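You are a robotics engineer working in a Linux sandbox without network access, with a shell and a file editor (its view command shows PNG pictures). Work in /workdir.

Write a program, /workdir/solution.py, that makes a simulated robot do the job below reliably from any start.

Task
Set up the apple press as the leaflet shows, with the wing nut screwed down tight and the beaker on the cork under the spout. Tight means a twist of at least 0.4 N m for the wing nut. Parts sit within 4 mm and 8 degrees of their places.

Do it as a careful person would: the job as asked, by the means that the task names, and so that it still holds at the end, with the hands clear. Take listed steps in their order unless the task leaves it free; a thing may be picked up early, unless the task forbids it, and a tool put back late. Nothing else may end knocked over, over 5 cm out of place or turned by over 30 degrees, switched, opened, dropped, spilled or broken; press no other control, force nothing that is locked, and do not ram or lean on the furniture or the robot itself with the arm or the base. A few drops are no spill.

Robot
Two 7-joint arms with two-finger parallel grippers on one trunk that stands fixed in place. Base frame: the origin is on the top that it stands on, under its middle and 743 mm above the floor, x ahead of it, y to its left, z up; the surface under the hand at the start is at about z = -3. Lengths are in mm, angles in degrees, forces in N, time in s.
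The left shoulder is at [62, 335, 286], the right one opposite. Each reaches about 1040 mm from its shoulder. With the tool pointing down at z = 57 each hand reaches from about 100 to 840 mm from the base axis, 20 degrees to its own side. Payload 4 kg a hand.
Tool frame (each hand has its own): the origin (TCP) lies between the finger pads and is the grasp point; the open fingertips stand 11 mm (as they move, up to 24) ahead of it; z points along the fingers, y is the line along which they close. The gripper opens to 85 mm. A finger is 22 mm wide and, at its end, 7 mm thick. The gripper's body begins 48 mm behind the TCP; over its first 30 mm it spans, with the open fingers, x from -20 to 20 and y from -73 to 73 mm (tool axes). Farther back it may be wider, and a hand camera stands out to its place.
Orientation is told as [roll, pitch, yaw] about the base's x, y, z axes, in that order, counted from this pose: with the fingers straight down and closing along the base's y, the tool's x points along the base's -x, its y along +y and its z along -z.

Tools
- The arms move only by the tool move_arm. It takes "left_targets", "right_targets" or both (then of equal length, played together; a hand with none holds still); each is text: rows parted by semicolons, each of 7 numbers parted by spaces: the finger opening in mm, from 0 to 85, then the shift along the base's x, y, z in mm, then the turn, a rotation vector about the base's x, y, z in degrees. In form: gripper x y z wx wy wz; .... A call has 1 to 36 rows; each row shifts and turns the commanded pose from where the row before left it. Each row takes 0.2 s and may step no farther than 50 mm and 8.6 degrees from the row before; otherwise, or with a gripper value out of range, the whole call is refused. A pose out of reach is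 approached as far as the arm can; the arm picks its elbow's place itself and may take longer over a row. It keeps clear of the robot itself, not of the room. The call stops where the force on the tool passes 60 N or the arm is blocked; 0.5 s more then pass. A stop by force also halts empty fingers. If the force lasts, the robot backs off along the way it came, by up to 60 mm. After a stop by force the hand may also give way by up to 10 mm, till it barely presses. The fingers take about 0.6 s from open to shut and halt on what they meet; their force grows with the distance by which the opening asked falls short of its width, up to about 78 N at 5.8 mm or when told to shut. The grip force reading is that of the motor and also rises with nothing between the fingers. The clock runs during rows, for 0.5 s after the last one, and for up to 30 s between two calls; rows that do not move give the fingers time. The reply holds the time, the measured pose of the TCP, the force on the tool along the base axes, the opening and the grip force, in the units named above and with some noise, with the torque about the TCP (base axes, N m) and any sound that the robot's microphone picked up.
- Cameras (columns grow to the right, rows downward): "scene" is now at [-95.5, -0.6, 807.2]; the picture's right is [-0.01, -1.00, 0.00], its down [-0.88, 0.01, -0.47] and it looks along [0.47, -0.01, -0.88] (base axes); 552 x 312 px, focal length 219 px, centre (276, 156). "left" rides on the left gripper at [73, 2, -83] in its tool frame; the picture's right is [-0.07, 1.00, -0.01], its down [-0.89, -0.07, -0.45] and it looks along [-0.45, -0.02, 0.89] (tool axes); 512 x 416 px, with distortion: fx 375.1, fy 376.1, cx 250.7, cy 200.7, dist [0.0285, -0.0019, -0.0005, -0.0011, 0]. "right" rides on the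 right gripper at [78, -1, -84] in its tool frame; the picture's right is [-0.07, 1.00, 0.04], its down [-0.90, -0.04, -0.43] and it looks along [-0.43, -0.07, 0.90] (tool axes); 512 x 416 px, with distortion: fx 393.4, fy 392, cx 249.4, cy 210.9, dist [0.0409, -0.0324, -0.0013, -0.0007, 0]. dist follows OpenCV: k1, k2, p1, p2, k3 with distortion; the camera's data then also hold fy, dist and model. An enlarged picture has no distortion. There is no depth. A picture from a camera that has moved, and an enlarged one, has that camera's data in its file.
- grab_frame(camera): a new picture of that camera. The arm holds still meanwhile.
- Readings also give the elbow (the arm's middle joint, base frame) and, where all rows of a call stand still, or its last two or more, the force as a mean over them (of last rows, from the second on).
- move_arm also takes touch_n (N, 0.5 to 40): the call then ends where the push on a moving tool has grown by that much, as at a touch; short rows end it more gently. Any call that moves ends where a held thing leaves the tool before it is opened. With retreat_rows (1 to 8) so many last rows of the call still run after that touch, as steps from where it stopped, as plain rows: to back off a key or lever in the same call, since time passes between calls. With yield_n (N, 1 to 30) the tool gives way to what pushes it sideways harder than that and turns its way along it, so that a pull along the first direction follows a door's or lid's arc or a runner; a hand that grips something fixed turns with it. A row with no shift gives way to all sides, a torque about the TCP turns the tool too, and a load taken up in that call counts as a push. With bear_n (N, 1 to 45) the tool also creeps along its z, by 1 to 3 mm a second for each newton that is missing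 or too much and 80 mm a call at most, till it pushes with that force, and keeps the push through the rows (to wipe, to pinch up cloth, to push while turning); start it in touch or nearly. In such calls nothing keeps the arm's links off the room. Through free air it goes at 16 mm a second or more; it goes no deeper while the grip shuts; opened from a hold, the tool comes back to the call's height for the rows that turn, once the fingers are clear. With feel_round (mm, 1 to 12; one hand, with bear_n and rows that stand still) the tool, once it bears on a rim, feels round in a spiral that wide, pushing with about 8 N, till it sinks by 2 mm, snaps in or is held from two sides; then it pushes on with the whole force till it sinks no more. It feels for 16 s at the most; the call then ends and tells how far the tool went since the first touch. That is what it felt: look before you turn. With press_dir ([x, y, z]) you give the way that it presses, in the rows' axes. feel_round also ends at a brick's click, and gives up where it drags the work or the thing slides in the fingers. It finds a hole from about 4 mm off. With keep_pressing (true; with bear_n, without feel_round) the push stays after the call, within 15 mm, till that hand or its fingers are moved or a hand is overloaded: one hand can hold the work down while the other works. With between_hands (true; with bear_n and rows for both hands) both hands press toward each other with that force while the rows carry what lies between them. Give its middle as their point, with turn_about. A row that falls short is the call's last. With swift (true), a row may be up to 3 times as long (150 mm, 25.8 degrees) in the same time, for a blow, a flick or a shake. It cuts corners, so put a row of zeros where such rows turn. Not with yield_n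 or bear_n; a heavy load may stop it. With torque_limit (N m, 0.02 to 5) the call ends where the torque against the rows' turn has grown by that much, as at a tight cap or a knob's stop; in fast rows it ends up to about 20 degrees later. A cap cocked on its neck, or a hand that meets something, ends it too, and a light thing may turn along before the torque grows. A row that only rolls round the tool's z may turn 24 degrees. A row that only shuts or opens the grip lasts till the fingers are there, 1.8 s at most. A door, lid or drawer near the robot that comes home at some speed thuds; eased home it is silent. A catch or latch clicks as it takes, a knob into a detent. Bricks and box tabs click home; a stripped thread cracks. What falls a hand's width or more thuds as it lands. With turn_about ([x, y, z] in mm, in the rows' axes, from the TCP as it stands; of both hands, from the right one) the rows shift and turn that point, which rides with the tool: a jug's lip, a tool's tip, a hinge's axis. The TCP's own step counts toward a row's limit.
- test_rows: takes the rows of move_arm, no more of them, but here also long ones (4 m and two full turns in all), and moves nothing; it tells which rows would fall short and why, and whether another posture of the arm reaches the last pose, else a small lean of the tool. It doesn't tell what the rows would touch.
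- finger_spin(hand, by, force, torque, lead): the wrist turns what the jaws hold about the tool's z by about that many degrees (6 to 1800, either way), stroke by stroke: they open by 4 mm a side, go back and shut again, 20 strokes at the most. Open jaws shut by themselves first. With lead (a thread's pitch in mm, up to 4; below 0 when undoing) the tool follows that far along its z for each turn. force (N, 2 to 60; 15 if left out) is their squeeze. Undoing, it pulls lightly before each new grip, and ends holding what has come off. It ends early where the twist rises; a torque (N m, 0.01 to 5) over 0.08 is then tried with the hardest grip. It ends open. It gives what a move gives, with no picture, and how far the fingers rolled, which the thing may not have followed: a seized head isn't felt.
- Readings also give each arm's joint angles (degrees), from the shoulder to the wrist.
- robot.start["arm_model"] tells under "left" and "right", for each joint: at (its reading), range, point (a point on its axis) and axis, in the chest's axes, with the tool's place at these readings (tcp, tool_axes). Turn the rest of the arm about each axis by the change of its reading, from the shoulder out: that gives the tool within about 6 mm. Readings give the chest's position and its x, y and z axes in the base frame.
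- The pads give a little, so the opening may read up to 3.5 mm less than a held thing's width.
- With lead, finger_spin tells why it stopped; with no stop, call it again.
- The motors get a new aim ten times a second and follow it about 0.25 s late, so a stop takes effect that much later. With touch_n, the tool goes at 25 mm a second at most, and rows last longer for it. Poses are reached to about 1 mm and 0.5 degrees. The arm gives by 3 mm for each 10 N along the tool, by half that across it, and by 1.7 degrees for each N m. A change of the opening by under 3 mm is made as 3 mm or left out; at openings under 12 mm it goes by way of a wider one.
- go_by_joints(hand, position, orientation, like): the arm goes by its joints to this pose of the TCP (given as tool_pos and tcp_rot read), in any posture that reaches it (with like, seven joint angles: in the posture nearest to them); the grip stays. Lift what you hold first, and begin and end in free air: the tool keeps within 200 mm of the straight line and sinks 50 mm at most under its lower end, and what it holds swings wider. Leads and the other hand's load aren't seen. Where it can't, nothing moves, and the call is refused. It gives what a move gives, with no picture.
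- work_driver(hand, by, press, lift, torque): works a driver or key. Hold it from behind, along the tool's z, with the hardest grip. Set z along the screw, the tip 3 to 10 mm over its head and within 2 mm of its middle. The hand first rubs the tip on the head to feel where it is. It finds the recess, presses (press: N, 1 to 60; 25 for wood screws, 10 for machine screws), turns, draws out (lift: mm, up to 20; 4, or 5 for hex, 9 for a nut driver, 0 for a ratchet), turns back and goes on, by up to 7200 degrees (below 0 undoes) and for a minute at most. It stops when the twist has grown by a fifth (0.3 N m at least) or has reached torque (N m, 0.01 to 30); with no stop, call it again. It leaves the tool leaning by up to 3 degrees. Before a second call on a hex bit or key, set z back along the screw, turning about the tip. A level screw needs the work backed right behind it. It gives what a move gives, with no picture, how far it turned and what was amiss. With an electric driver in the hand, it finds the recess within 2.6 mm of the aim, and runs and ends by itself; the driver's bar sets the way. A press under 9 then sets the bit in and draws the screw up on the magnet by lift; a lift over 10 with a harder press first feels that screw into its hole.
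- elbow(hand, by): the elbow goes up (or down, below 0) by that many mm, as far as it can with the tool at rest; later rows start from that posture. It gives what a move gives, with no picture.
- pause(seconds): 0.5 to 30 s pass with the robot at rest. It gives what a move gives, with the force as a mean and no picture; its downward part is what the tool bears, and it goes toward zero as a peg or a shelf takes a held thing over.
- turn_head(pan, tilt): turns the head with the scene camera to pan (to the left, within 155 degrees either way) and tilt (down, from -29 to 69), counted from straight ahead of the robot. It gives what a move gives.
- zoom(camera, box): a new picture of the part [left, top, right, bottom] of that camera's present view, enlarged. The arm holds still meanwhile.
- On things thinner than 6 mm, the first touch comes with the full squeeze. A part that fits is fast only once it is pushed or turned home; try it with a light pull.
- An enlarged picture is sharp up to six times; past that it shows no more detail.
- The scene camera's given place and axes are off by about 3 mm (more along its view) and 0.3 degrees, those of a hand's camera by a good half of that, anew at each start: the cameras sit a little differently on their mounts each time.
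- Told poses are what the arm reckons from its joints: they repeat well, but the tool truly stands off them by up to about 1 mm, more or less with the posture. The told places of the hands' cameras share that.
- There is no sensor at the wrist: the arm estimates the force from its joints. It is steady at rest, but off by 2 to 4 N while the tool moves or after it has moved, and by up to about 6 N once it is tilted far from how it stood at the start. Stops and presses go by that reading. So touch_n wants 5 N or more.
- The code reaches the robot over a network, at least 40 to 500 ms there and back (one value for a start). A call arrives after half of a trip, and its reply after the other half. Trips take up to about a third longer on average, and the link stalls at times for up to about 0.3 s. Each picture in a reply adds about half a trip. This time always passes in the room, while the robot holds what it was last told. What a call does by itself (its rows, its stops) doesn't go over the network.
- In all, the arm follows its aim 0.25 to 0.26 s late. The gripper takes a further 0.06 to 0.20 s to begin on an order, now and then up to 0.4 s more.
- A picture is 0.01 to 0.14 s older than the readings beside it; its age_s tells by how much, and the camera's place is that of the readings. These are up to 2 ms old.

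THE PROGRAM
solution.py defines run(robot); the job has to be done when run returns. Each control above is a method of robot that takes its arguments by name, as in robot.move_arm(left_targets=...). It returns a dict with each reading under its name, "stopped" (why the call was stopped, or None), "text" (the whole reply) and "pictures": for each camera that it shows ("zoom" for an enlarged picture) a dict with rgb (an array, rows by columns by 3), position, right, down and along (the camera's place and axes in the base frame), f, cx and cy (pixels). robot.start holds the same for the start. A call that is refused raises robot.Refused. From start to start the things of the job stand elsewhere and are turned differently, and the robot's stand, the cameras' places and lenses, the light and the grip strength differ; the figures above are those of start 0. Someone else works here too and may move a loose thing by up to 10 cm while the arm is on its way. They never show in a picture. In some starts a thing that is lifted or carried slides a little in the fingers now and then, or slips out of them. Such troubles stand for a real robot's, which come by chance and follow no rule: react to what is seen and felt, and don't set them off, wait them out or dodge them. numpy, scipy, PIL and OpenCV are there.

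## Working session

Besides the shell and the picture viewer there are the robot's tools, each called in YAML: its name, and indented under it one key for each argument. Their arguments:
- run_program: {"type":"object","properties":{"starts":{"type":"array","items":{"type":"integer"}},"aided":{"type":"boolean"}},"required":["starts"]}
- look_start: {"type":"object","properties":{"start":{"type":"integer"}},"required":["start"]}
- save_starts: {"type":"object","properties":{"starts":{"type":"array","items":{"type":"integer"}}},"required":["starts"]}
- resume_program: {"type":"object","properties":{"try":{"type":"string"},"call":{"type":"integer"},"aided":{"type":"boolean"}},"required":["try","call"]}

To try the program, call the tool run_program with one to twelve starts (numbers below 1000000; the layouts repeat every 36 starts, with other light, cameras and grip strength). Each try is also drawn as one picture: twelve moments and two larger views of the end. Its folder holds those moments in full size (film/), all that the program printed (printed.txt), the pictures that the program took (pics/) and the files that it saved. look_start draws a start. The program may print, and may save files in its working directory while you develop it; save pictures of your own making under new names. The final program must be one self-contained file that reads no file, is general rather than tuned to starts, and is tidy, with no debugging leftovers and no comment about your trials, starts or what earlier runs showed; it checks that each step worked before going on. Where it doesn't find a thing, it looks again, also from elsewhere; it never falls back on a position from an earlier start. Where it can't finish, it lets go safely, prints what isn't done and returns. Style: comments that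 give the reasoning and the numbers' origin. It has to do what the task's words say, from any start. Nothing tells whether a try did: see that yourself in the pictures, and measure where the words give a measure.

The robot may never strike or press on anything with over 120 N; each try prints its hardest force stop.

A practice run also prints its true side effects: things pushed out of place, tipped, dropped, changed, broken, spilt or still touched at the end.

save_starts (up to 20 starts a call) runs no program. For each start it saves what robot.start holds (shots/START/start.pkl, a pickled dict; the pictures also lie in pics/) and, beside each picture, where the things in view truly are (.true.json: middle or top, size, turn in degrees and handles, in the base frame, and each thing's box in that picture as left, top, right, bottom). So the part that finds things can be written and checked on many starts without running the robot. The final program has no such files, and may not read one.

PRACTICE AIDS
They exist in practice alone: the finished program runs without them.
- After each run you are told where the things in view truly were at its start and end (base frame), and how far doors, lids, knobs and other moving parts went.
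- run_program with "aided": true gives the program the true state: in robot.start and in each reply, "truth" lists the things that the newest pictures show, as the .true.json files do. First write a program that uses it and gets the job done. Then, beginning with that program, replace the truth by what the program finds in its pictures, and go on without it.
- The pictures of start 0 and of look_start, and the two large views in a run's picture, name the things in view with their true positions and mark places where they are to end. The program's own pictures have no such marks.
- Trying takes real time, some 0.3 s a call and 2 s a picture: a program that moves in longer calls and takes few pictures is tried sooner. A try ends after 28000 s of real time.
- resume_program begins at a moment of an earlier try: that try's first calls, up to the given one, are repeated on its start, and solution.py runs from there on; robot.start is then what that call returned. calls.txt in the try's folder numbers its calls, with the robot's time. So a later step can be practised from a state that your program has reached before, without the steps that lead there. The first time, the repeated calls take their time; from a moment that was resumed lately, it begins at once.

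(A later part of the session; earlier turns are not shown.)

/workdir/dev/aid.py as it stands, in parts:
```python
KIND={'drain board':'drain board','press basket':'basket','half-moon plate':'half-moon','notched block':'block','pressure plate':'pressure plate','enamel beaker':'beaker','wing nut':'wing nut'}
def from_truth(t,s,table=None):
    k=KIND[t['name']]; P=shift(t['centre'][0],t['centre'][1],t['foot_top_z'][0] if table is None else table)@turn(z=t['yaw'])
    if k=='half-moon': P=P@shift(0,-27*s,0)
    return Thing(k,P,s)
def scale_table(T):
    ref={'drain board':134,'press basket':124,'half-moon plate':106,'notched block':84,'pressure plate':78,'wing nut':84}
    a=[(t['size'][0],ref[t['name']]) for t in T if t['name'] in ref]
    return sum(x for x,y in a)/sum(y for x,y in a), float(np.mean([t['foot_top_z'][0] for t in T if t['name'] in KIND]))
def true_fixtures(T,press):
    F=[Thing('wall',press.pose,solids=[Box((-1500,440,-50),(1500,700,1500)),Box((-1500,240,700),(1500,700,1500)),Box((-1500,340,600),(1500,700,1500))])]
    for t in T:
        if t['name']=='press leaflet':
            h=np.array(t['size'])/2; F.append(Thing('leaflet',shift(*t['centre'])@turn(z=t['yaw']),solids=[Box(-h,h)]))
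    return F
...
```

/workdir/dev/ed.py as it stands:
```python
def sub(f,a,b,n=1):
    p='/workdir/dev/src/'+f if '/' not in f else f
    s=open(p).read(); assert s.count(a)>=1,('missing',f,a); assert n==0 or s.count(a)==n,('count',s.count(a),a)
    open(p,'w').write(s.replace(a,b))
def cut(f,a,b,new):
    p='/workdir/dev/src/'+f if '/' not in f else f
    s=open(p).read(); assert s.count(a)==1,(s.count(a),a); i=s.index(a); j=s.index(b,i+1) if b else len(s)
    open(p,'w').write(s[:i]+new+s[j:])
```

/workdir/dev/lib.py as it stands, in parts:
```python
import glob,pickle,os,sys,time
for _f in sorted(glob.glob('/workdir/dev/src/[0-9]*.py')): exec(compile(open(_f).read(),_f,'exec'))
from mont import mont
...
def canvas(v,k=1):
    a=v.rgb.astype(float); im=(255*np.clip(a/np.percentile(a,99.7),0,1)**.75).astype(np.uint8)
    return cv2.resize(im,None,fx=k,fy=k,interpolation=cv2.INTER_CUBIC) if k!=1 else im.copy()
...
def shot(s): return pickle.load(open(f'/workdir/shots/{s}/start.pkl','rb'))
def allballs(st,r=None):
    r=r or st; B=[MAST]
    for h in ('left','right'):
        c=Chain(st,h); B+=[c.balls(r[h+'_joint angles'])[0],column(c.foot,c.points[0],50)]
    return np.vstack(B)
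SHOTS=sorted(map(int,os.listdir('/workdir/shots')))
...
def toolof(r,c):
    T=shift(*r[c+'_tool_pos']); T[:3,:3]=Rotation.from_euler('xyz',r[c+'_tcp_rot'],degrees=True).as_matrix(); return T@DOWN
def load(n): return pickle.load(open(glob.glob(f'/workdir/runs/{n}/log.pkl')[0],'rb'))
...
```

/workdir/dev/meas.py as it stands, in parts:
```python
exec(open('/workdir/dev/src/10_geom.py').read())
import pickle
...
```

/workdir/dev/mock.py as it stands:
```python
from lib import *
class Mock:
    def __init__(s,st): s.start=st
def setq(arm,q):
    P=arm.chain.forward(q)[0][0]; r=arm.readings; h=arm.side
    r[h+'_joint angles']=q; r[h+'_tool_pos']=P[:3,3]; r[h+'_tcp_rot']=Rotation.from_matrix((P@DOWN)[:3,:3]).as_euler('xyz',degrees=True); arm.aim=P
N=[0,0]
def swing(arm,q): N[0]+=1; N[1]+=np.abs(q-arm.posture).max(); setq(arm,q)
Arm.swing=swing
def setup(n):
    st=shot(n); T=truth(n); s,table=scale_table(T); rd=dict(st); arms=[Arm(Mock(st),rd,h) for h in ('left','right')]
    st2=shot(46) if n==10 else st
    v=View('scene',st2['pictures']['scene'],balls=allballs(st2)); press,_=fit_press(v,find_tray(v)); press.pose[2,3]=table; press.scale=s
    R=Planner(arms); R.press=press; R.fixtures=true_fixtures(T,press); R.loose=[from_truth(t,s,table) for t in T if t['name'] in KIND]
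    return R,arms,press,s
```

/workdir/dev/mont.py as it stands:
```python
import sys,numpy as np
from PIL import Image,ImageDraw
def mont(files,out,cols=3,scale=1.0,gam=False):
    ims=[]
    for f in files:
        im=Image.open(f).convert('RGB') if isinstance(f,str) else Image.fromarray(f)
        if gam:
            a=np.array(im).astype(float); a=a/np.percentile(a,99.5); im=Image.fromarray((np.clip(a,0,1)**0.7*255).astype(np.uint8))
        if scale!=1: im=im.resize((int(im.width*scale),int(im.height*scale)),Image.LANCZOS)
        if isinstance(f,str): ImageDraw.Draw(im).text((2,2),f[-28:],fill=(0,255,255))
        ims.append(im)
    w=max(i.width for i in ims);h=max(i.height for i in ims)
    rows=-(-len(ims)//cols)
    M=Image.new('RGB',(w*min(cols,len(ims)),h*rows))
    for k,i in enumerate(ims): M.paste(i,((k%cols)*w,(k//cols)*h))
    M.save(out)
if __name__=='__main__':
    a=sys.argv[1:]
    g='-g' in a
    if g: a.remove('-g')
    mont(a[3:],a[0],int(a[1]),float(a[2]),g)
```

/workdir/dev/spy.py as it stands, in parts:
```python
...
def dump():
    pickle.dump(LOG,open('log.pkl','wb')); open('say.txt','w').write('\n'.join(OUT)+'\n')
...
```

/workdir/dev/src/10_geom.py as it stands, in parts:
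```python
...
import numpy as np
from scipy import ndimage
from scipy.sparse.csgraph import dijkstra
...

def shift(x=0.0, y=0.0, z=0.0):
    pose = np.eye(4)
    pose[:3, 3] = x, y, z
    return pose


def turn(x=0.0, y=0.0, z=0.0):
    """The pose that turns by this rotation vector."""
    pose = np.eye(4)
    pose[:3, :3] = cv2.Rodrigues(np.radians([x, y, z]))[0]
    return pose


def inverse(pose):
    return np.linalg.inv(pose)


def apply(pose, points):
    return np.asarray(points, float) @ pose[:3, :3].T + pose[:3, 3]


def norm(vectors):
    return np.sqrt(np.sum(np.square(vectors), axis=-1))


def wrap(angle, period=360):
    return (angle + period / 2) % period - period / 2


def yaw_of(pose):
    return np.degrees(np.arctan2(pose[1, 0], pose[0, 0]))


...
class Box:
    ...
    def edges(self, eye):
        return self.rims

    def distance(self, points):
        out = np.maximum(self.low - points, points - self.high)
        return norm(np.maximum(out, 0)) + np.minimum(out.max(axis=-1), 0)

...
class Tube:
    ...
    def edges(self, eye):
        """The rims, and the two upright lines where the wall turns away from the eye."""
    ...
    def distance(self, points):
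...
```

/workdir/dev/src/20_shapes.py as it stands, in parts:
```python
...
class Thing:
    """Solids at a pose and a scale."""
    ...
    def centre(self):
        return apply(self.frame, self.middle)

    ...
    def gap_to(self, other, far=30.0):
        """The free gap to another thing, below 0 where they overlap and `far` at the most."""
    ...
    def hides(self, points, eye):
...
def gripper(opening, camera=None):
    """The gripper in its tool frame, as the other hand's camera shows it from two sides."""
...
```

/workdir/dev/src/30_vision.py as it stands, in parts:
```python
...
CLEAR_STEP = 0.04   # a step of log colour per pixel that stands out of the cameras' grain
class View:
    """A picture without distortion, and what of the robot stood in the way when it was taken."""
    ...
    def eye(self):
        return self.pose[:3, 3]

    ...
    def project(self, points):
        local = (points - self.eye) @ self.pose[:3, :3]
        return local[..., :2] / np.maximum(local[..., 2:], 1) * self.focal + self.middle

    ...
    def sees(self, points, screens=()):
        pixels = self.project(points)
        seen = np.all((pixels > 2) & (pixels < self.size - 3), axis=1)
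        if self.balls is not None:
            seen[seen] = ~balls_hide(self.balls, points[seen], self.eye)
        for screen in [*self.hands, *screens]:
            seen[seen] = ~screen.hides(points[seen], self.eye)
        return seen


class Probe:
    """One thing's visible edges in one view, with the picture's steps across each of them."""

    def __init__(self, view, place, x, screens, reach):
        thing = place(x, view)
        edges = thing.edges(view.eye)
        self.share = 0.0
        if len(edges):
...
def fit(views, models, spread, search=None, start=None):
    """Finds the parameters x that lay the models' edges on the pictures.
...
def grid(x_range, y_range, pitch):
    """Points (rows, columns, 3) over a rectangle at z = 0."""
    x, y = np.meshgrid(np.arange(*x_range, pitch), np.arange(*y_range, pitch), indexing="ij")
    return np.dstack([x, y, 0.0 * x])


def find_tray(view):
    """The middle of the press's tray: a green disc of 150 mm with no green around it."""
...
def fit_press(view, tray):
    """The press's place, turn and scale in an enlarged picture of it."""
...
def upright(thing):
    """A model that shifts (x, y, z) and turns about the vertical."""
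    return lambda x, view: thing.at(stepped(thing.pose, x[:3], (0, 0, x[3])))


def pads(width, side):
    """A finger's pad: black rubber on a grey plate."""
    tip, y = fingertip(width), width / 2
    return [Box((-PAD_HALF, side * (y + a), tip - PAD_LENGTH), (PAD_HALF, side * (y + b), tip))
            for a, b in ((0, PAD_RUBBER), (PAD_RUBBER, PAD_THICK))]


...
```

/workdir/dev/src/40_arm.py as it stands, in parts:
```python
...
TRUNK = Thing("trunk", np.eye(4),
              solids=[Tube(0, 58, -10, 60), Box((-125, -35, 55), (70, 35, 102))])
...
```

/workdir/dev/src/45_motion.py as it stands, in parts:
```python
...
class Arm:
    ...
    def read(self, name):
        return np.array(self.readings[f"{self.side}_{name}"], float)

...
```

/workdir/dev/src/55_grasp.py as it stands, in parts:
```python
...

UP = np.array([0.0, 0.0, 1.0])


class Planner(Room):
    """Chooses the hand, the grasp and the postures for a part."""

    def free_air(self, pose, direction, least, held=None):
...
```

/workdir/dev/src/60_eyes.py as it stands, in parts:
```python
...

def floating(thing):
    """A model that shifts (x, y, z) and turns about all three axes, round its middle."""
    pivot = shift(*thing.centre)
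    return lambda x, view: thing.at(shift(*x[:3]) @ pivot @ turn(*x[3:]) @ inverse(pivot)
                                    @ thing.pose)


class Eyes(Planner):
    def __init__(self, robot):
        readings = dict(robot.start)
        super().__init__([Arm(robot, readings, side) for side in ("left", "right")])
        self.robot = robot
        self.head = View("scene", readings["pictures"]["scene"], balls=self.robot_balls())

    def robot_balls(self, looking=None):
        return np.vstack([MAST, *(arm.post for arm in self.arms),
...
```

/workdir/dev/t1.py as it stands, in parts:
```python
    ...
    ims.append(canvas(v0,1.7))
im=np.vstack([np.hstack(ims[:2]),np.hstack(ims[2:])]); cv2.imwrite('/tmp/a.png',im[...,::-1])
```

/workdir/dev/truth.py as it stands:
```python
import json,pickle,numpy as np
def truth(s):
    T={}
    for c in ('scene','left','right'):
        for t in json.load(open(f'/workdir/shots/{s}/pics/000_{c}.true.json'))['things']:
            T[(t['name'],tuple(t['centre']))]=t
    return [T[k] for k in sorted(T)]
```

```bash
cd /workdir/dev && python3 - <<'E'
from ed import *
s=open('src/60_eyes.py').read()
i=s.index('def floating'); j=s.index('class Eyes')
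fl=s[i:j]; open('src/60_eyes.py','w').write(s[:i]+s[j:])
sub('30_vision.py','def pads(width',fl+'def pads(width')
E
cat > src/35_find.py <<'E'


# --------------------------------------------------------------------------------------
# Finding parts: the picture is redrawn as a map of the table, rims and patches of colour
# in the map suggest parts, and each suggestion has to pass a fit of all its edges.
# --------------------------------------------------------------------------------------

MAP_PITCH = 2.0
# The radius and height of each round part's plainest rim.
RIMS = {"drain board": (67, 6), "basket": (60, 69), "pressure plate": (39, 4), "beaker": (27, 51)}
# Shades (see shades()) as seen under many lights, and their spread from light to light.
SHADES = {"drain board": ((-0.65, 0.60, 0.43), (0.30, 0.13, 0.25)),
          "half-moon": ((-0.75, 0.63, 0.42), (0.32, 0.14, 0.25)),
          "basket": ((-0.25, 0.33, 0.60), (0.30, 0.13, 0.25)),
          "block": ((-1.15, 0.38, 0.31), (0.35, 0.14, 0.25)),
          "pressure plate": ((-0.95, -0.32, 0.32), (0.35, 0.15, 0.25)),
          "wing nut": ((-0.80, 1.05, 0.19), (0.40, 0.26, 0.30)),
          "beaker": ((-0.15, 0.10, 0.20), (0.30, 0.08, 0.12))}


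def shades(view, points, table_light=0.0):
    """Log lightness against the table's, log red over green, and log green over blue."""
    red, green, blue = np.moveaxis(view.sample(view.project(points)), -1, 0)
    return np.dstack([(red + green + blue) / 3 - table_light, red - green, green - blue])


def likeness(kind, shade):
    """Near 1 within the spread of the kind's shade, a half at twice the spread."""
    mean, spread = SHADES[kind]
    return 1 / (1 + (norm((shade - mean) / spread) / 2) ** 6)


def mean_under(values, seen, mask):
    """The mean of a map's seen values under a sliding mask; it fades where little is seen."""
    total, weight = (signal.fftconvolve(a, b[::-1, ::-1], "same")
                     for a, b in ((values * seen, mask), (seen, np.abs(mask))))
    return total.real / np.maximum(weight, 0.6 * np.abs(mask).sum())


def suggestions(view, table, part, screens, light):
    """Poses on the table (a grid of points) at which the view may show this part."""
    radius, height = np.multiply(RIMS.get(part.kind, (0, 12)), part.scale)
    points = table + height * UP
    seen, shade = view.sees_map(points, screens), shades(view, points, light)
    window = grid((-80, 81), (-80, 81), MAP_PITCH)
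    if radius:
        # Squared as complex numbers, the steps across a rim agree whichever side is lighter.
        dx, dy = np.gradient(shade, axis=(0, 1))
        steps = np.sum((dx + 1j * dy) ** 2, axis=-1)
        ring = (np.exp(-2j * np.arctan2(window[..., 1], window[..., 0]))
                * (np.abs(norm(window) - radius) < 1.5 * MAP_PITCH))
        yaws, scores = [0], [mean_under(steps / (np.abs(steps) + CLEAR_STEP ** 2), seen, ring)]
    else:
        yaws, scores = range(0, 360 if part.kind == "half-moon" else 180, 15), []
        like = likeness(part.kind, shade)
        for yaw in yaws:
            out = part.at(turn(z=yaw)).distance(window + 7 * UP)
            scores.append(mean_under(like, seen, 1.0 * (out < 0))
                          - mean_under(like, seen, 1.0 * (np.abs(out - 9) < 5)))
    best = np.max(scores, axis=0)
    peaks = np.argwhere((best == ndimage.maximum_filter(best, 15)) & (best > 0.25))
    peaks = sorted(map(tuple, peaks), key=lambda at: -best[at])[:3 if radius else 7]
    heading = np.degrees(np.arctan2(*(table[1, 0] - table[0, 0])[1::-1]))
    return [shift(*table[at]) @ turn(z=heading + yaws[np.argmax([each[at] for each in scores])])
            for at in peaks]


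def settle(views, part, screens, reach, height=1e-3):
    """Fits a resting part that may be off by `reach` sideways and by `height` up or down."""
    spin = 1e-3 if part.kind in RIMS else 1.3 * reach
    model = upright(part)
    result = fit(views, [(model, screens)], (reach, reach, height, spin))
    return model(result.x, None), result


def find_parts(views, press, kinds, screens):
    """The parts of these kinds that lie on the table round the press, the surest first."""
    found, whole = [], apply(press.pose, grid((-640, 680), (-420, 440), MAP_PITCH))
    for view in views:
        seen = view.sees_map(whole, screens)
        if seen.sum() < 2000:
            continue
        light = np.median(shades(view, whole)[seen, 0])
        table = whole[ndimage.find_objects(ndimage.maximum_filter(seen, 41).astype(int))[0]]
        for kind in kinds:
            sample = Thing(kind, np.eye(4), press.scale)
            for pose in suggestions(view, table, sample, screens, light):
                part, result = settle([view], sample.at(pose), screens, 4)
                inside = apply(part.pose, grid((-70, 70), (-70, 70), 3).reshape(-1, 3) + 5.5 * UP)
                inside = inside[(part.distance(inside) < 0) & view.sees(inside, screens)]
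                if result.share > 0.4 and len(inside):
                    shade = np.median(shades(view, inside[None], light)[0], axis=0)
                    found.append((result.support * likeness(kind, shade) * result.share ** 0.3,
                                  part, result, shade))
    parts = []
    for merit, part, *dbg in sorted(found, key=lambda each: -each[0]):
        if merit > 0.3 and all(part.gap_to(other) > -2.5 and norm(part.centre - other.centre) > 15
                               for other in parts + list(screens)):
            parts.append(part)
            part.dbg = merit, *dbg
    return parts
E
python3 - <<'E'
import sys; sys.path.insert(0,'/workdir/dev')
from ed import *
sub('10_geom.py','from scipy import ndimage','from scipy import ndimage, signal')
sub('55_grasp.py','UP = np.array([0.0, 0.0, 1.0])\n\n\n','')
sub('10_geom.py','------\n\n\ndef shift(','------\n\nUP = np.array([0.0, 0.0, 1.0])\n\n\ndef shift(')
sub('30_vision.py','''        return seen


class Probe''','''        return seen

    def sees_map(self, points, screens=()):
        """The same for a fine grid of points, of which every fourth is tested."""
        coarse = points[2::4, 2::4]
        seen = self.sees(coarse.reshape(-1, 3), screens).reshape(coarse.shape[:2])
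        return cv2.resize(seen.astype(np.float32), points.shape[1::-1]) > 0.9


class Probe''')
E
cat > t3.py <<'E'
from lib import *
for n in map(int,sys.argv[1:]):
    L=load(f'011_start{n}'); st=L['start']; B=allballs(st); T=truth(n); s,table=scale_table(T)
    parts=[from_truth(t,s,table) for t in T if t['name'] in KIND]
    z=[View(c,p,balls=B) for nm,c,p,r in L['pics'] if nm=='press'][0]; press,_=fit_press(z,find_tray(z))
    for tag in ('tile','wide'):
        V=[View(c,p,balls=B if c=='scene' else None,hands=[TRUNK] if c=='scene' else [gripper(30).at(toolof(r,c))]) for nm,c,p,r in L['pics'] if nm==tag]
        press.scale=s; press.pose[2,3]=table
        t0=time.time(); F=find_parts(V,press,list(SHADES),[press]+true_fixtures(T,press)[1:]); out=[]; left=list(parts)
        for f in F:
            m=[p for p in left if p.kind==f.kind and norm(p.centre-f.centre)<14]
            if m: left.remove(m[0])
            e=m and f.kind not in RIMS and wrap(yaw_of(f.pose)-yaw_of(m[0].pose),360 if f.kind=='half-moon' else 180)
            out.append(('%s%.0f'%(f.kind[:2],100*f.dbg[0])+(' yaw%.0f'%e if abs(e)>4 else '')) if m else '**%s %.2f sup%.2f sh%.2f %s**'%(f.kind,f.dbg[0],f.dbg[1].support,f.dbg[1].share,f.centre[:2].round()))
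        print(n,tag,'%.0fs'%(time.time()-t0),*out,'MISSED' if left and tag=='tile' else '',*[(p.kind,p.centre[:2].round(),round(max(v.sees(p.points,[press]).mean() for v in V),1)) for p in left if tag=='tile' or max(v.sees(p.points,[press]).mean() for v in V)>.6])
E
export OMP_NUM_THREADS=1 OPENBLAS_NUM_THREADS=1; python3 t3.py 0 1 2 3 4 5 > /tmp/o1 2>&1 & python3 t3.py 6 7 8 9 10 11 >/tmp/o2 2>&1; wait; cat /tmp/o1 /tmp/o2
```

```text
0 tile 5s ha85 be82 pr79 ha78 bl76 bl73 dr72 bl70 bl62 **block 0.59 sup0.59 sh1.00 [ 631. -331.]** **block 0.58 sup0.59 sh1.00 [ 623. -455.]** ba57 wi53 **block 0.51 sup0.72 sh0.41 [-94. 217.]** **wing nut 0.33 sup0.45 sh1.00 [ -33. -389.]** **half-moon 0.33 sup0.36 sh1.00 [ -62. -123.]** **half-moon 0.31 sup0.38 sh1.00 [ -52. -281.]** **basket 0.31 sup0.39 sh0.75 [  51. -323.]** **half-moon 0.31 sup0.35 sh1.00 [ -21. -576.]** **basket 0.30 sup0.39 sh0.74 [ 43. 322.]** 
0 wide 3s be90 bl88 pr85 bl84 ha83 bl76 wi76 dr74 bl66 **block 0.63 sup0.63 sh1.00 [ 639. -471.]** **block 0.60 sup0.61 sh1.00 [ 661. -542.]** **block 0.60 sup0.64 sh1.00 [ 632. -332.]** **half-moon 0.57 sup0.57 sh1.00 [635. 177.]** **half-moon 0.57 sup0.60 sh0.84 [559. 156.]** **basket 0.46 sup0.50 sh0.85 [ 596. -198.]** 
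1 tile 5s bl89 ha87 ha87 pr86 bl85 wi80 bl80 bl78 dr77 **half-moon 0.59 sup0.59 sh1.00 [453. 146.]** **half-moon 0.55 sup0.56 sh1.00 [382. 123.]** **basket 0.53 sup0.56 sh0.87 [174. 206.]** be48 **half-moon 0.42 sup0.51 sh0.62 [-164.  182.]** **half-moon 0.42 sup0.49 sh0.65 [-161.  248.]** **half-moon 0.41 sup0.48 sh0.67 [-160.  271.]** **half-moon 0.40 sup0.44 sh0.84 [-154.  390.]** **half-moon 0.39 sup0.45 sh0.79 [-155.  368.]** **half-moon 0.38 sup0.42 sh0.86 [-151.  453.]** **half-moon 0.35 sup0.43 sh0.95 [-145.  587.]** MISSED ('basket', array([187., 214.]), np.float64(1.0))
1 wide 2s ha84 ha81 pr79 dr75 bl75 **block 0.55 sup0.67 sh0.66 [661. 248.]** **half-moon 0.48 sup0.48 sh0.98 [432.  98.]** **half-moon 0.45 sup0.47 sh1.00 [458. 152.]** **half-moon 0.40 sup0.42 sh1.00 [385. 141.]** **block 0.38 sup0.73 sh0.68 [658.  36.]** 
2 tile 6s ha88 bl87 bl86 wi86 bl85 bl84 pr82 ha80 dr78 be74 **block 0.62 sup0.70 sh0.74 [-135.  439.]** **block 0.59 sup0.59 sh1.00 [-117.  234.]** **half-moon 0.58 sup0.58 sh1.00 [489. 275.]** **block 0.58 sup0.58 sh1.00 [ 606. -400.]** ba57 **block 0.57 sup0.57 sh1.00 [-122.  289.]** **half-moon 0.55 sup0.56 sh1.00 [424. 236.]** **block 0.55 sup0.58 sh0.86 [-113.  183.]** **block 0.53 sup0.63 sh0.92 [ -41. -635.]** **block 0.51 sup0.54 sh1.00 [ -54. -484.]** **block 0.50 sup0.50 sh1.00 [ 555. -282.]** **block 0.49 sup0.56 sh1.00 [ -87. -119.]** **block 0.44 sup0.46 sh1.00 [ -60. -426.]** **block 0.43 sup0.55 sh0.69 [ -39. -663.]** **half-moon 0.41 sup0.42 sh1.00 [ -89. -267.]** **half-moon 0.40 sup0.42 sh1.00 [ -87. -290.]** **half-moon 0.39 sup0.41 sh1.00 [ -92. -240.]** 
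2 wide 3s be75 wi75 pr70 dr68 **block 0.60 sup0.60 sh1.00 [ 588. -435.]** **block 0.54 sup0.54 sh1.00 [ 593. -455.]** **block 0.54 sup0.54 sh1.00 [ 634. -449.]** bl54 **block 0.49 sup0.49 sh1.00 [ 641. -474.]** **block 0.47 sup0.53 sh1.00 [ 579. -267.]** **half-moon 0.46 sup0.46 sh1.00 [494. 280.]** **half-moon 0.40 sup0.40 sh1.00 [476. 286.]** **half-moon 0.34 sup0.38 sh1.00 [439. 229.]** 
3 tile 5s bl94 bl91 wi84 bl83 be81 dr77 pr77 bl71 **block 0.62 sup0.63 sh1.00 [229. 389.]** **block 0.62 sup0.62 sh1.00 [ 519. -124.]** **half-moon 0.59 sup0.60 sh1.00 [579. 257.]** ba54 **block 0.53 sup0.53 sh1.00 [ 502. -122.]** **block 0.51 sup0.57 sh0.69 [-95. 271.]** **block 0.46 sup0.47 sh1.00 [ -64. -261.]** **block 0.46 sup0.54 sh0.58 [209. 368.]** **block 0.45 sup0.45 sh1.00 [ -59. -362.]** **block 0.44 sup0.44 sh1.00 [ -62. -311.]** **block 0.43 sup0.45 sh0.88 [-93. 241.]** **block 0.43 sup0.46 sh0.82 [-87. 137.]** **block 0.42 sup0.46 sh0.75 [ -53. -455.]** **block 0.41 sup0.41 sh1.00 [-90. 184.]** **block 0.40 sup0.47 sh0.61 [-86. 119.]** **block 0.35 sup0.43 sh0.52 [-70. -91.]** MISSED ('half-moon', array([209., 400.]), np.float64(0.8)) ('half-moon', array([ 509., -110.]), np.float64(1.0))
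3 wide 3s be78 dr74 bl73 pr68 **block 0.65 sup0.68 sh1.00 [ 516. -120.]** bl63 **block 0.60 sup0.62 sh1.00 [ 521. -105.]** **half-moon 0.43 sup0.46 sh1.00 [557. 253.]** **half-moon 0.41 sup0.43 sh1.00 [572. 323.]**  ('half-moon', array([ 509., -110.]), np.float64(1.0))
4 tile 5s ha86 bl82 pr79 dr77 be76 bl76 bl74 ba72 bl72 wi59 **half-moon 0.57 sup0.57 sh1.00 [536. 258.]** **half-moon 0.53 sup0.53 sh1.00 [544. 322.]** **block 0.52 sup0.61 sh1.00 [414. 259.]** **block 0.40 sup0.40 sh1.00 [-59. 421.]** **block 0.38 sup0.47 sh0.53 [-81.  90.]** **block 0.38 sup0.43 sh0.66 [-43. 663.]** **block 0.37 sup0.37 sh1.00 [-71. 240.]** **block 0.37 sup0.37 sh1.00 [-75. 181.]** **block 0.37 sup0.37 sh1.00 [-73. 203.]** **block 0.35 sup0.35 sh1.00 [-64. 338.]** 
4 wide 3s be89 pr85 ba80 bl78 dr71 wi60 **half-moon 0.53 sup0.58 sh0.74 [533. 304.]** bl52 **half-moon 0.50 sup0.55 sh0.75 [589. 266.]** **block 0.43 sup0.57 sh0.58 [ 396. -289.]** **half-moon 0.34 sup0.40 sh0.64 [586. 247.]** 
5 tile 5s wi85 bl79 ha76 pr75 bl67 ba66 **block 0.64 sup0.64 sh1.00 [ 615. -339.]** **block 0.62 sup0.78 sh0.53 [-103. -133.]** dr61 **block 0.57 sup0.57 sh1.00 [ 620. -482.]** **block 0.54 sup0.58 sh0.90 [-117. -536.]** **block 0.53 sup0.58 sh1.00 [446. 397.]** **block 0.53 sup0.54 sh1.00 [-115. -486.]** **half-moon 0.52 sup0.56 sh1.00 [446. 242.]** **block 0.50 sup0.50 sh1.00 [-112. -383.]** **half-moon 0.49 sup0.53 sh1.00 [472. 184.]** **block 0.49 sup0.50 sh1.00 [-111. -366.]** be38 **half-moon 0.38 sup0.45 sh0.97 [ 627. -554.]** **half-moon 0.33 sup0.46 sh0.57 [-124. -267.]** **half-moon 0.33 sup0.47 sh0.55 [-123. -235.]** MISSED ('half-moon', array([476., 405.]), np.float64(1.0)) ('block', array([ 140., -119.]), np.float64(1.0)) ('block', array([ 443., -362.]), np.float64(1.0))
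5 wide 3s bl82 pr81 bl76 ha74 ba74 be70 **block 0.67 sup0.67 sh1.00 [ 626. -351.]** dr64 **block 0.60 sup0.60 sh1.00 [ 615. -490.]** **half-moon 0.46 sup0.49 sh1.00 [461. 414.]** **half-moon 0.45 sup0.49 sh1.00 [450. 211.]** **half-moon 0.38 sup0.48 sh0.67 [535. 212.]** **half-moon 0.38 sup0.44 sh0.91 [514. 189.]** **block 0.37 sup0.51 sh1.00 [557.  -7.]** **half-moon 0.35 sup0.44 sh0.87 [ 622. -562.]** **basket 0.31 sup0.47 sh0.89 [ 576. -199.]** 
6 tile 7s bl92 ha87 ha87 be84 pr84 wi82 bl80 bl78 bl73 dr72 ba57 **half-moon 0.57 sup0.65 sh0.65 [535.  -1.]** **block 0.54 sup0.65 sh0.84 [ 675. -264.]** **block 0.52 sup0.60 sh0.70 [ 685. -386.]** **half-moon 0.45 sup0.57 sh0.52 [448.  -9.]** **basket 0.41 sup0.45 sh0.75 [ 63. 325.]** **block 0.39 sup0.49 sh1.00 [-122.  239.]** **block 0.39 sup0.65 sh0.56 [-136.  351.]** **half-moon 0.38 sup0.38 sh1.00 [ -71. -208.]** **half-moon 0.35 sup0.36 sh1.00 [ -81. -126.]** **half-moon 0.35 sup0.36 sh1.00 [ -60. -296.]** **half-moon 0.35 sup0.36 sh0.99 [ -20. -722.]** **block 0.34 sup0.49 sh0.71 [-113.  163.]** **wing nut 0.32 sup0.37 sh1.00 [ -11. -626.]** **half-moon 0.31 sup0.31 sh1.00 [ -59. -402.]** 
6 wide 3s bl91 pr87 wi85 bl80 bl76 dr74 bl73 **beaker 0.48 sup0.58 sh0.65 [ 654. -389.]** **half-moon 0.48 sup0.49 sh1.00 [536.  -1.]** **half-moon 0.47 sup0.60 sh0.51 [486. 360.]** **half-moon 0.46 sup0.47 sh1.00 [487. -45.]** **block 0.46 sup0.54 sh1.00 [ 662. -291.]** 
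7 tile 5s ha84 wi83 be82 pr82 bl82 bl80 bl69 dr63 ba62 **wing nut 0.57 sup0.60 sh1.00 [436. 345.]** **block 0.56 sup0.67 sh0.58 [317. -18.]** bl56 **block 0.56 sup0.56 sh1.00 [405. 346.]** **half-moon 0.54 sup0.56 sh0.87 [480. 156.]** **half-moon 0.53 sup0.54 sh0.93 [475. 212.]** **half-moon 0.44 sup0.52 sh0.58 [443. 228.]** **beaker 0.35 sup0.51 sh1.00 [ 421. -179.]** MISSED ('half-moon', array([427., 362.]), np.float64(1.0))
7 wide 3s be91 ha90 wi83 pr81 bl77 dr69 **block 0.69 sup0.83 sh0.61 [652. 304.]** ha59 bl56 **half-moon 0.51 sup0.52 sh0.93 [452. 158.]** **half-moon 0.45 sup0.50 sh0.68 [504. 196.]** **beaker 0.44 sup0.45 sh1.00 [ 435. -171.]** **block 0.31 sup0.53 sh1.00 [468. 371.]** 
8 tile 5s ha90 wi86 pr86 be83 ha83 bl82 bl78 dr77 bl76 bl72 **block 0.59 sup0.72 sh0.51 [409. -10.]** ba57 **half-moon 0.52 sup0.53 sh1.00 [543. 127.]** **block 0.50 sup0.89 sh0.51 [ -86. -309.]** **block 0.47 sup0.85 sh0.51 [ -85. -335.]** **half-moon 0.45 sup0.47 sh1.00 [539. 197.]** **half-moon 0.44 sup0.51 sh1.00 [476. 175.]** **block 0.40 sup0.83 sh0.54 [ -78. -472.]** **block 0.40 sup0.87 sh0.48 [ -93. -172.]** **block 0.40 sup0.93 sh0.48 [ -94. -148.]** **basket 0.35 sup0.39 sh0.77 [ 60. 327.]** **basket 0.31 sup0.35 sh0.76 [  61. -309.]** 
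8 wide 3s ha90 pr89 be86 bl85 ha83 dr78 bl70 **half-moon 0.54 sup0.55 sh1.00 [553. 184.]** **block 0.54 sup0.74 sh0.42 [247. 192.]** **half-moon 0.52 sup0.54 sh1.00 [370. 254.]** **half-moon 0.35 sup0.42 sh0.91 [501. 117.]** 
9 tile 5s ha86 pr81 ha78 bl78 bl72 bl69 bl65 **block 0.63 sup0.64 sh1.00 [ 577. -354.]** dr63 wi60 ba58 **block 0.56 sup0.59 sh0.82 [  69. -283.]** **half-moon 0.54 sup0.56 sh1.00 [ 402. -226.]** **block 0.52 sup0.52 sh1.00 [ 588. -243.]** **half-moon 0.51 sup0.52 sh1.00 [ 575. -414.]** **half-moon 0.46 sup0.47 sh0.96 [-23. 698.]** **half-moon 0.43 sup0.44 sh1.00 [-26. 654.]** **half-moon 0.42 sup0.44 sh0.92 [-29. 617.]** **block 0.42 sup0.51 sh0.52 [ 104. -306.]** **half-moon 0.40 sup0.51 sh0.59 [-51. 180.]** **block 0.39 sup0.51 sh1.00 [-31. 388.]** **block 0.38 sup0.55 sh1.00 [-26. 443.]** **block 0.37 sup0.53 sh1.00 [-35. 339.]** **block 0.33 sup0.51 sh1.00 [-36. 323.]** **block 0.32 sup0.54 sh1.00 [-24. 477.]** MISSED ('beaker', array([ 458., -143.]), np.float64(1.0))
9 wide 3s be86 ha84 bl80 dr75 bl69 pr69 ba67 **block 0.62 sup0.62 sh1.00 [ 572. -373.]** wi54 **block 0.52 sup0.55 sh1.00 [ 574. -236.]** **half-moon 0.50 sup0.50 sh1.00 [579. 130.]** **half-moon 0.45 sup0.45 sh1.00 [511. 102.]** **block 0.42 sup0.61 sh0.59 [ 542. -392.]** **basket 0.32 sup0.38 sh1.00 [764. -36.]** 
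10 tile 6s bl85 ha82 be78 wi76 dr74 bl71 ba69 bl66 bl66 **half-moon 0.58 sup0.59 sh1.00 [429. 522.]** **block 0.55 sup0.59 sh1.00 [-191.  409.]** **half-moon 0.53 sup0.54 sh1.00 [497. 567.]** **block 0.53 sup0.62 sh1.00 [-180.  253.]** **block 0.52 sup0.63 sh1.00 [-229.  902.]** **block 0.52 sup0.62 sh1.00 [-227.  881.]** **half-moon 0.51 sup0.52 sh1.00 [445. 501.]** **block 0.50 sup0.66 sh0.62 [-204.  576.]** **block 0.50 sup0.58 sh1.00 [-175.  198.]** **block 0.48 sup0.59 sh1.00 [-172.  159.]** **block 0.44 sup0.59 sh1.00 [-218.  761.]** **block 0.42 sup0.61 sh1.00 [-214.  709.]** **block 0.41 sup0.57 sh1.00 [-232.  942.]** MISSED ('half-moon', array([456., 815.]), np.float64(0.0)) ('pressure plate', array([265., 729.]), np.float64(0.0))
10 wide 2s be83 wi79 ha78 dr77 bl75 bl68 **half-moon 0.49 sup0.49 sh1.00 [472. 509.]** bl48 **half-moon 0.45 sup0.46 sh1.00 [448. 583.]** **beaker 0.33 sup0.44 sh0.42 [273. 701.]** 
11 tile 6s ha86 ha85 pr76 bl75 dr71 be69 wi66 bl61 ba54 **half-moon 0.52 sup0.61 sh0.59 [298. 255.]** **half-moon 0.50 sup0.57 sh0.66 [392. 270.]** **half-moon 0.45 sup0.48 sh0.78 [124. -22.]** **block 0.44 sup0.53 sh0.68 [ 19. 336.]** **half-moon 0.39 sup0.39 sh1.00 [148. -32.]** **block 0.32 sup0.50 sh1.00 [ 681. -417.]** **basket 0.31 sup0.35 sh0.77 [  63. -316.]** bl31 MISSED ('block', array([ 766., -214.]), np.float64(0.3))
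11 wide 3s bl75 dr68 bl65 **block 0.58 sup0.59 sh1.00 [ 370. -195.]** be51 wi49 **block 0.40 sup0.51 sh0.57 [ 734. -196.]** **half-moon 0.36 sup0.36 sh1.00 [366. 297.]** **half-moon 0.35 sup0.35 sh1.00 [300. 269.]**  ('block', array([ 766., -214.]), np.float64(0.9)) ('basket', array([ 415., -216.]), np.float64(1.0))
```

```bash
cd /workdir/dev && python3 - <<'E'
from ed import *
cut('35_find.py','    return [shift(*table[at])','def settle','''    return [(best[at], shift(*table[at]) @ turn(z=heading + yaws[np.argmax(scores[:, at[0], at[1]])]))
            for at in peaks]


''')
sub('35_find.py','    best = np.max(scores, axis=0)','    scores = np.array(scores)\n    best = scores.max(axis=0)')
cut('35_find.py','def find_parts',None,'''def stands_out(view, part, screens, wood):
    """How cleanly a part's outline parts its shade from the table's, and that shade."""
    points = grid((-120, 120), (-120, 120), MAP_PITCH) + [*part.centre[:2], part.pose[2, 3] - 0.5]
    seen, shade = view.sees_map(points, screens), shades(view, points, wood[0])
    covered = part.hides(points.reshape(-1, 3), view.eye).reshape(seen.shape)
    away = ndimage.distance_transform_edt(~covered) * MAP_PITCH
    inside, outside = covered & seen, (away > 2) & (away < 9) & seen
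    if min(inside.sum(), outside.sum()) < 50:
        return 0.0, wood
    own = np.median(shade[inside], axis=0)
    # Shadows change the lightness three times as much as the hue.
    nearer = norm((shade - own) * [1, 3, 1]) < norm((shade - wood * [0, 1, 1]) * [1, 3, 1])
    return nearer[inside].mean() - nearer[outside].mean(), own


def overlap(part, other):
    """Whether two things would take up the same piece of the table."""
    points = apply(part.pose, grid((-70, 70), (-70, 70), 4).reshape(-1, 3) + 2 * UP)
    return np.mean(other.distance(points[part.distance(points) < 3]) < 1) > 0.3


def find_parts(views, press, kinds, screens):
    """The parts of these kinds that lie on the table round the press, the surest first."""
    found, whole = [], apply(press.pose, grid((-640, 680), (-420, 440), MAP_PITCH))
    for view in views:
        seen = view.sees_map(whole, screens)
        if seen.sum() < 2000:
            continue
        wood = np.median(shades(view, whole)[seen], axis=0)
        table = whole[ndimage.find_objects(ndimage.maximum_filter(seen, 41).astype(int))[0]]
        for kind in kinds:
            sample = Thing(kind, np.eye(4), press.scale)
            for score, pose in suggestions(view, table, sample, screens, wood[0]):
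                part, result = settle([view], sample.at(pose), screens, 4)
                clean, shade = stands_out(view, part, screens, wood)
                found.append((part, score, result.support, result.share, clean, likeness(kind, shade)))
    return found
''')
E
cat > t3.py <<'E'
from lib import *
R=[]
for n in map(int,sys.argv[2:]):
    L=load(f'011_start{n}'); st=L['start']; B=allballs(st); T=truth(n); s,table=scale_table(T)
    parts=[from_truth(t,s,table) for t in T if t['name'] in KIND]
    z=[View(c,p,balls=B) for nm,c,p,r in L['pics'] if nm=='press'][0]; press,_=fit_press(z,find_tray(z))
    for tag in ('tile','wide'):
        V=[View(c,p,balls=B if c=='scene' else None,hands=[TRUNK] if c=='scene' else [gripper(30).at(toolof(r,c))]) for nm,c,p,r in L['pics'] if nm==tag]
        press.scale=s; press.pose[2,3]=table
        F=find_parts(V,press,list(SHADES),[press])
        for f,*d in F:
            m=[k for k,p in enumerate(parts) if p.kind==f.kind and norm(p.centre-f.centre)<12 and (f.kind in RIMS or abs(wrap(yaw_of(f.pose)-yaw_of(p.pose),360 if f.kind=='half-moon' else 180))<10)]
            on=[p.kind for p in parts if overlap(f,p)]
            R.append((n,tag,f.kind,m[0] if m else -1,on,d,f.centre))
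        print(n,tag,[(p.kind,p.centre[:2].round()) for k,p in enumerate(parts) if not any(r[:2]==(n,tag) and r[3]==k for r in R) and max(v.sees(p.points,[press]).mean() for v in V)>.6],end='; ')
pickle.dump(R,open(sys.argv[1],'wb'))
E
cat > t4.py <<'E'
from lib import *
R=pickle.load(open('/tmp/r1','rb'))+pickle.load(open('/tmp/r2','rb'))
for k in SHADES:
    best={}
    for r in R:
        if r[2]==k and r[3]>=0 and r[5][2]>=best.get(r[:2]+r[3:4],[0,0,0])[2]: best[r[:2]+r[3:4]]=r[5]
    t=np.array(list(best.values())); f=np.array([r[5] for r in R if r[2]==k and r[3]<0 and r[5][2]>.4 and r[5][4]>.3])
    print(k,len(t),len(f),'(score sup share clean like)'); 
    print('  true  min',t.min(0),'p15',np.percentile(t,15,axis=0),'p50',np.percentile(t,50,axis=0))
    if len(f): print('  false max',f.max(0),'p95',np.percentile(f,95,axis=0),'p50',np.percentile(f,50,axis=0))
E
export OMP_NUM_THREADS=1 OPENBLAS_NUM_THREADS=1; python3 t3.py /tmp/r1 0 1 2 3 4 5 > /tmp/o1 2>&1 & python3 t3.py /tmp/r2 6 7 8 9 10 11 >/tmp/o2 2>&1; wait; cat /tmp/o1 /tmp/o2; python3 t4.py
```

```text
0 tile []; 0 wide []; 1 tile [('basket', array([187., 214.]))]; 1 wide []; 2 tile []; 2 wide []; 3 tile [('block', array([431., 450.]))]; 3 wide []; 4 tile []; 4 wide []; 5 tile [('half-moon', array([476., 405.])), ('block', array([ 140., -119.])), ('block', array([ 443., -362.]))]; 5 wide []; 6 tile [('basket', array([162., 134.]))]; 6 wide []; 7 tile []; 7 wide []; 8 tile []; 8 wide []; 9 tile []; 9 wide []; 10 tile []; 10 wide []; 11 tile []; 11 wide [('block', array([ 766., -214.]))]; drain board 24 10 (score sup share clean like)
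  true  min [0.74 0.68 0.59 0.94 0.84] p15 [0.78 0.72 0.92 0.96 0.97] p50 [0.83 0.76 1.   0.98 1.  ]
  false max [0.58 0.62 1.   0.66 1.  ] p95 [0.57 0.61 1.   0.62 1.  ] p50 [0.43 0.56 0.87 0.4  0.44]
half-moon 32 306 (score sup share clean like)
  true  min [0.27 0.8  0.71 0.87 0.43] p15 [0.54 0.84 0.96 0.94 0.84] p50 [0.76 0.86 1.   0.97 0.99]
  false max [0.89 0.7  1.   0.86 1.  ] p95 [0.73 0.59 1.   0.69 1.  ] p50 [0.5  0.47 1.   0.4  0.98]
basket 16 131 (score sup share clean like)
  true  min [ 0.42  0.57  0.35 -0.07  0.89] p15 [0.44 0.58 0.45 0.07 0.99] p50 [0.53 0.69 0.97 0.35 1.  ]
  false max [0.83 0.61 1.   0.8  1.  ] p95 [0.68 0.52 1.   0.73 1.  ] p50 [0.43 0.39 0.76 0.27 0.85]
block 71 271 (score sup share clean like)
  true  min [0.45 0.65 0.57 0.57 0.33] p15 [0.65 0.72 0.98 0.81 0.95] p50 [0.76 0.78 1.   0.92 0.99]
  false max [0.98 0.97 1.   1.   1.  ] p95 [0.77 0.74 1.   0.83 1.  ] p50 [0.54 0.57 1.   0.42 0.85]
pressure plate 23 0 (score sup share clean like)
  true  min [0.39 0.7  0.17 0.9  0.89] p15 [0.89 0.77 0.82 0.91 0.98] p50 [0.94 0.83 1.   0.93 1.  ]
wing nut 20 201 (score sup share clean like)
  true  min [0.5  0.71 0.77 0.84 0.9 ] p15 [0.69 0.77 1.   0.88 0.95] p50 [0.78 0.82 1.   0.92 0.99]
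  false max [0.69 0.62 1.   0.84 1.  ] p95 [0.57 0.56 1.   0.5  0.94] p50 [0.34 0.47 1.   0.37 0.61]
beaker 22 34 (score sup share clean like)
  true  min [0.48 0.64 0.49 0.3  0.53] p15 [0.7  0.75 0.96 0.78 0.99] p50 [0.75 0.82 1.   0.9  1.  ]
  false max [0.7  0.58 1.   0.56 1.  ] p95 [0.62 0.57 1.   0.51 0.99] p50 [0.47 0.46 0.71 0.26 0.61]
```

```bash
cd /workdir/dev && cat > t5.py <<'E'
from mock import *
ims=[]; C={}
for n in SHOTS:
    st=shot(n); T=truth(n); s,table=scale_table(T)
    v=View('scene',st['pictures']['scene'],balls=allballs(st),hands=[TRUNK]); tr=find_tray(v)
    if tr is None: print(n,'notray'); continue
    press,r=fit_press(v,tr); press.pose[2,3]=table; press.scale=s; C[n]=(press.pose,s)
    lf=[t for t in T if t['name']=='press leaflet']
    if n in (0,1,2,3,5,9,10,11,12,17,22,24,31,33,35,47):
        G=apply(press.pose,grid((-900,900),(-650,750),4)); u=v.project(G).astype(np.float32)
        im=cv2.remap(canvas(v),u,None,cv2.INTER_LINEAR); im[~v.sees_map(G)]//=2
        for t in true_fixtures(T,press)[1:]:
            P=(apply(inverse(press.pose),t.points)[:,:2]-[-900,-650])/4; im[P[:,0].astype(int),P[:,1].astype(int)]=(0,0,255)
        im=np.ascontiguousarray(np.rot90(im)); cv2.putText(im,str(n),(5,20),0,.7,(0,255,255),2); ims.append(im)
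pickle.dump(C,open('presses.pkl','wb'))
mont(ims,'/tmp/a.png',4)
E
export OMP_NUM_THREADS=1 OPENBLAS_NUM_THREADS=1; python3 t5.py
```

```text
(no output)
```

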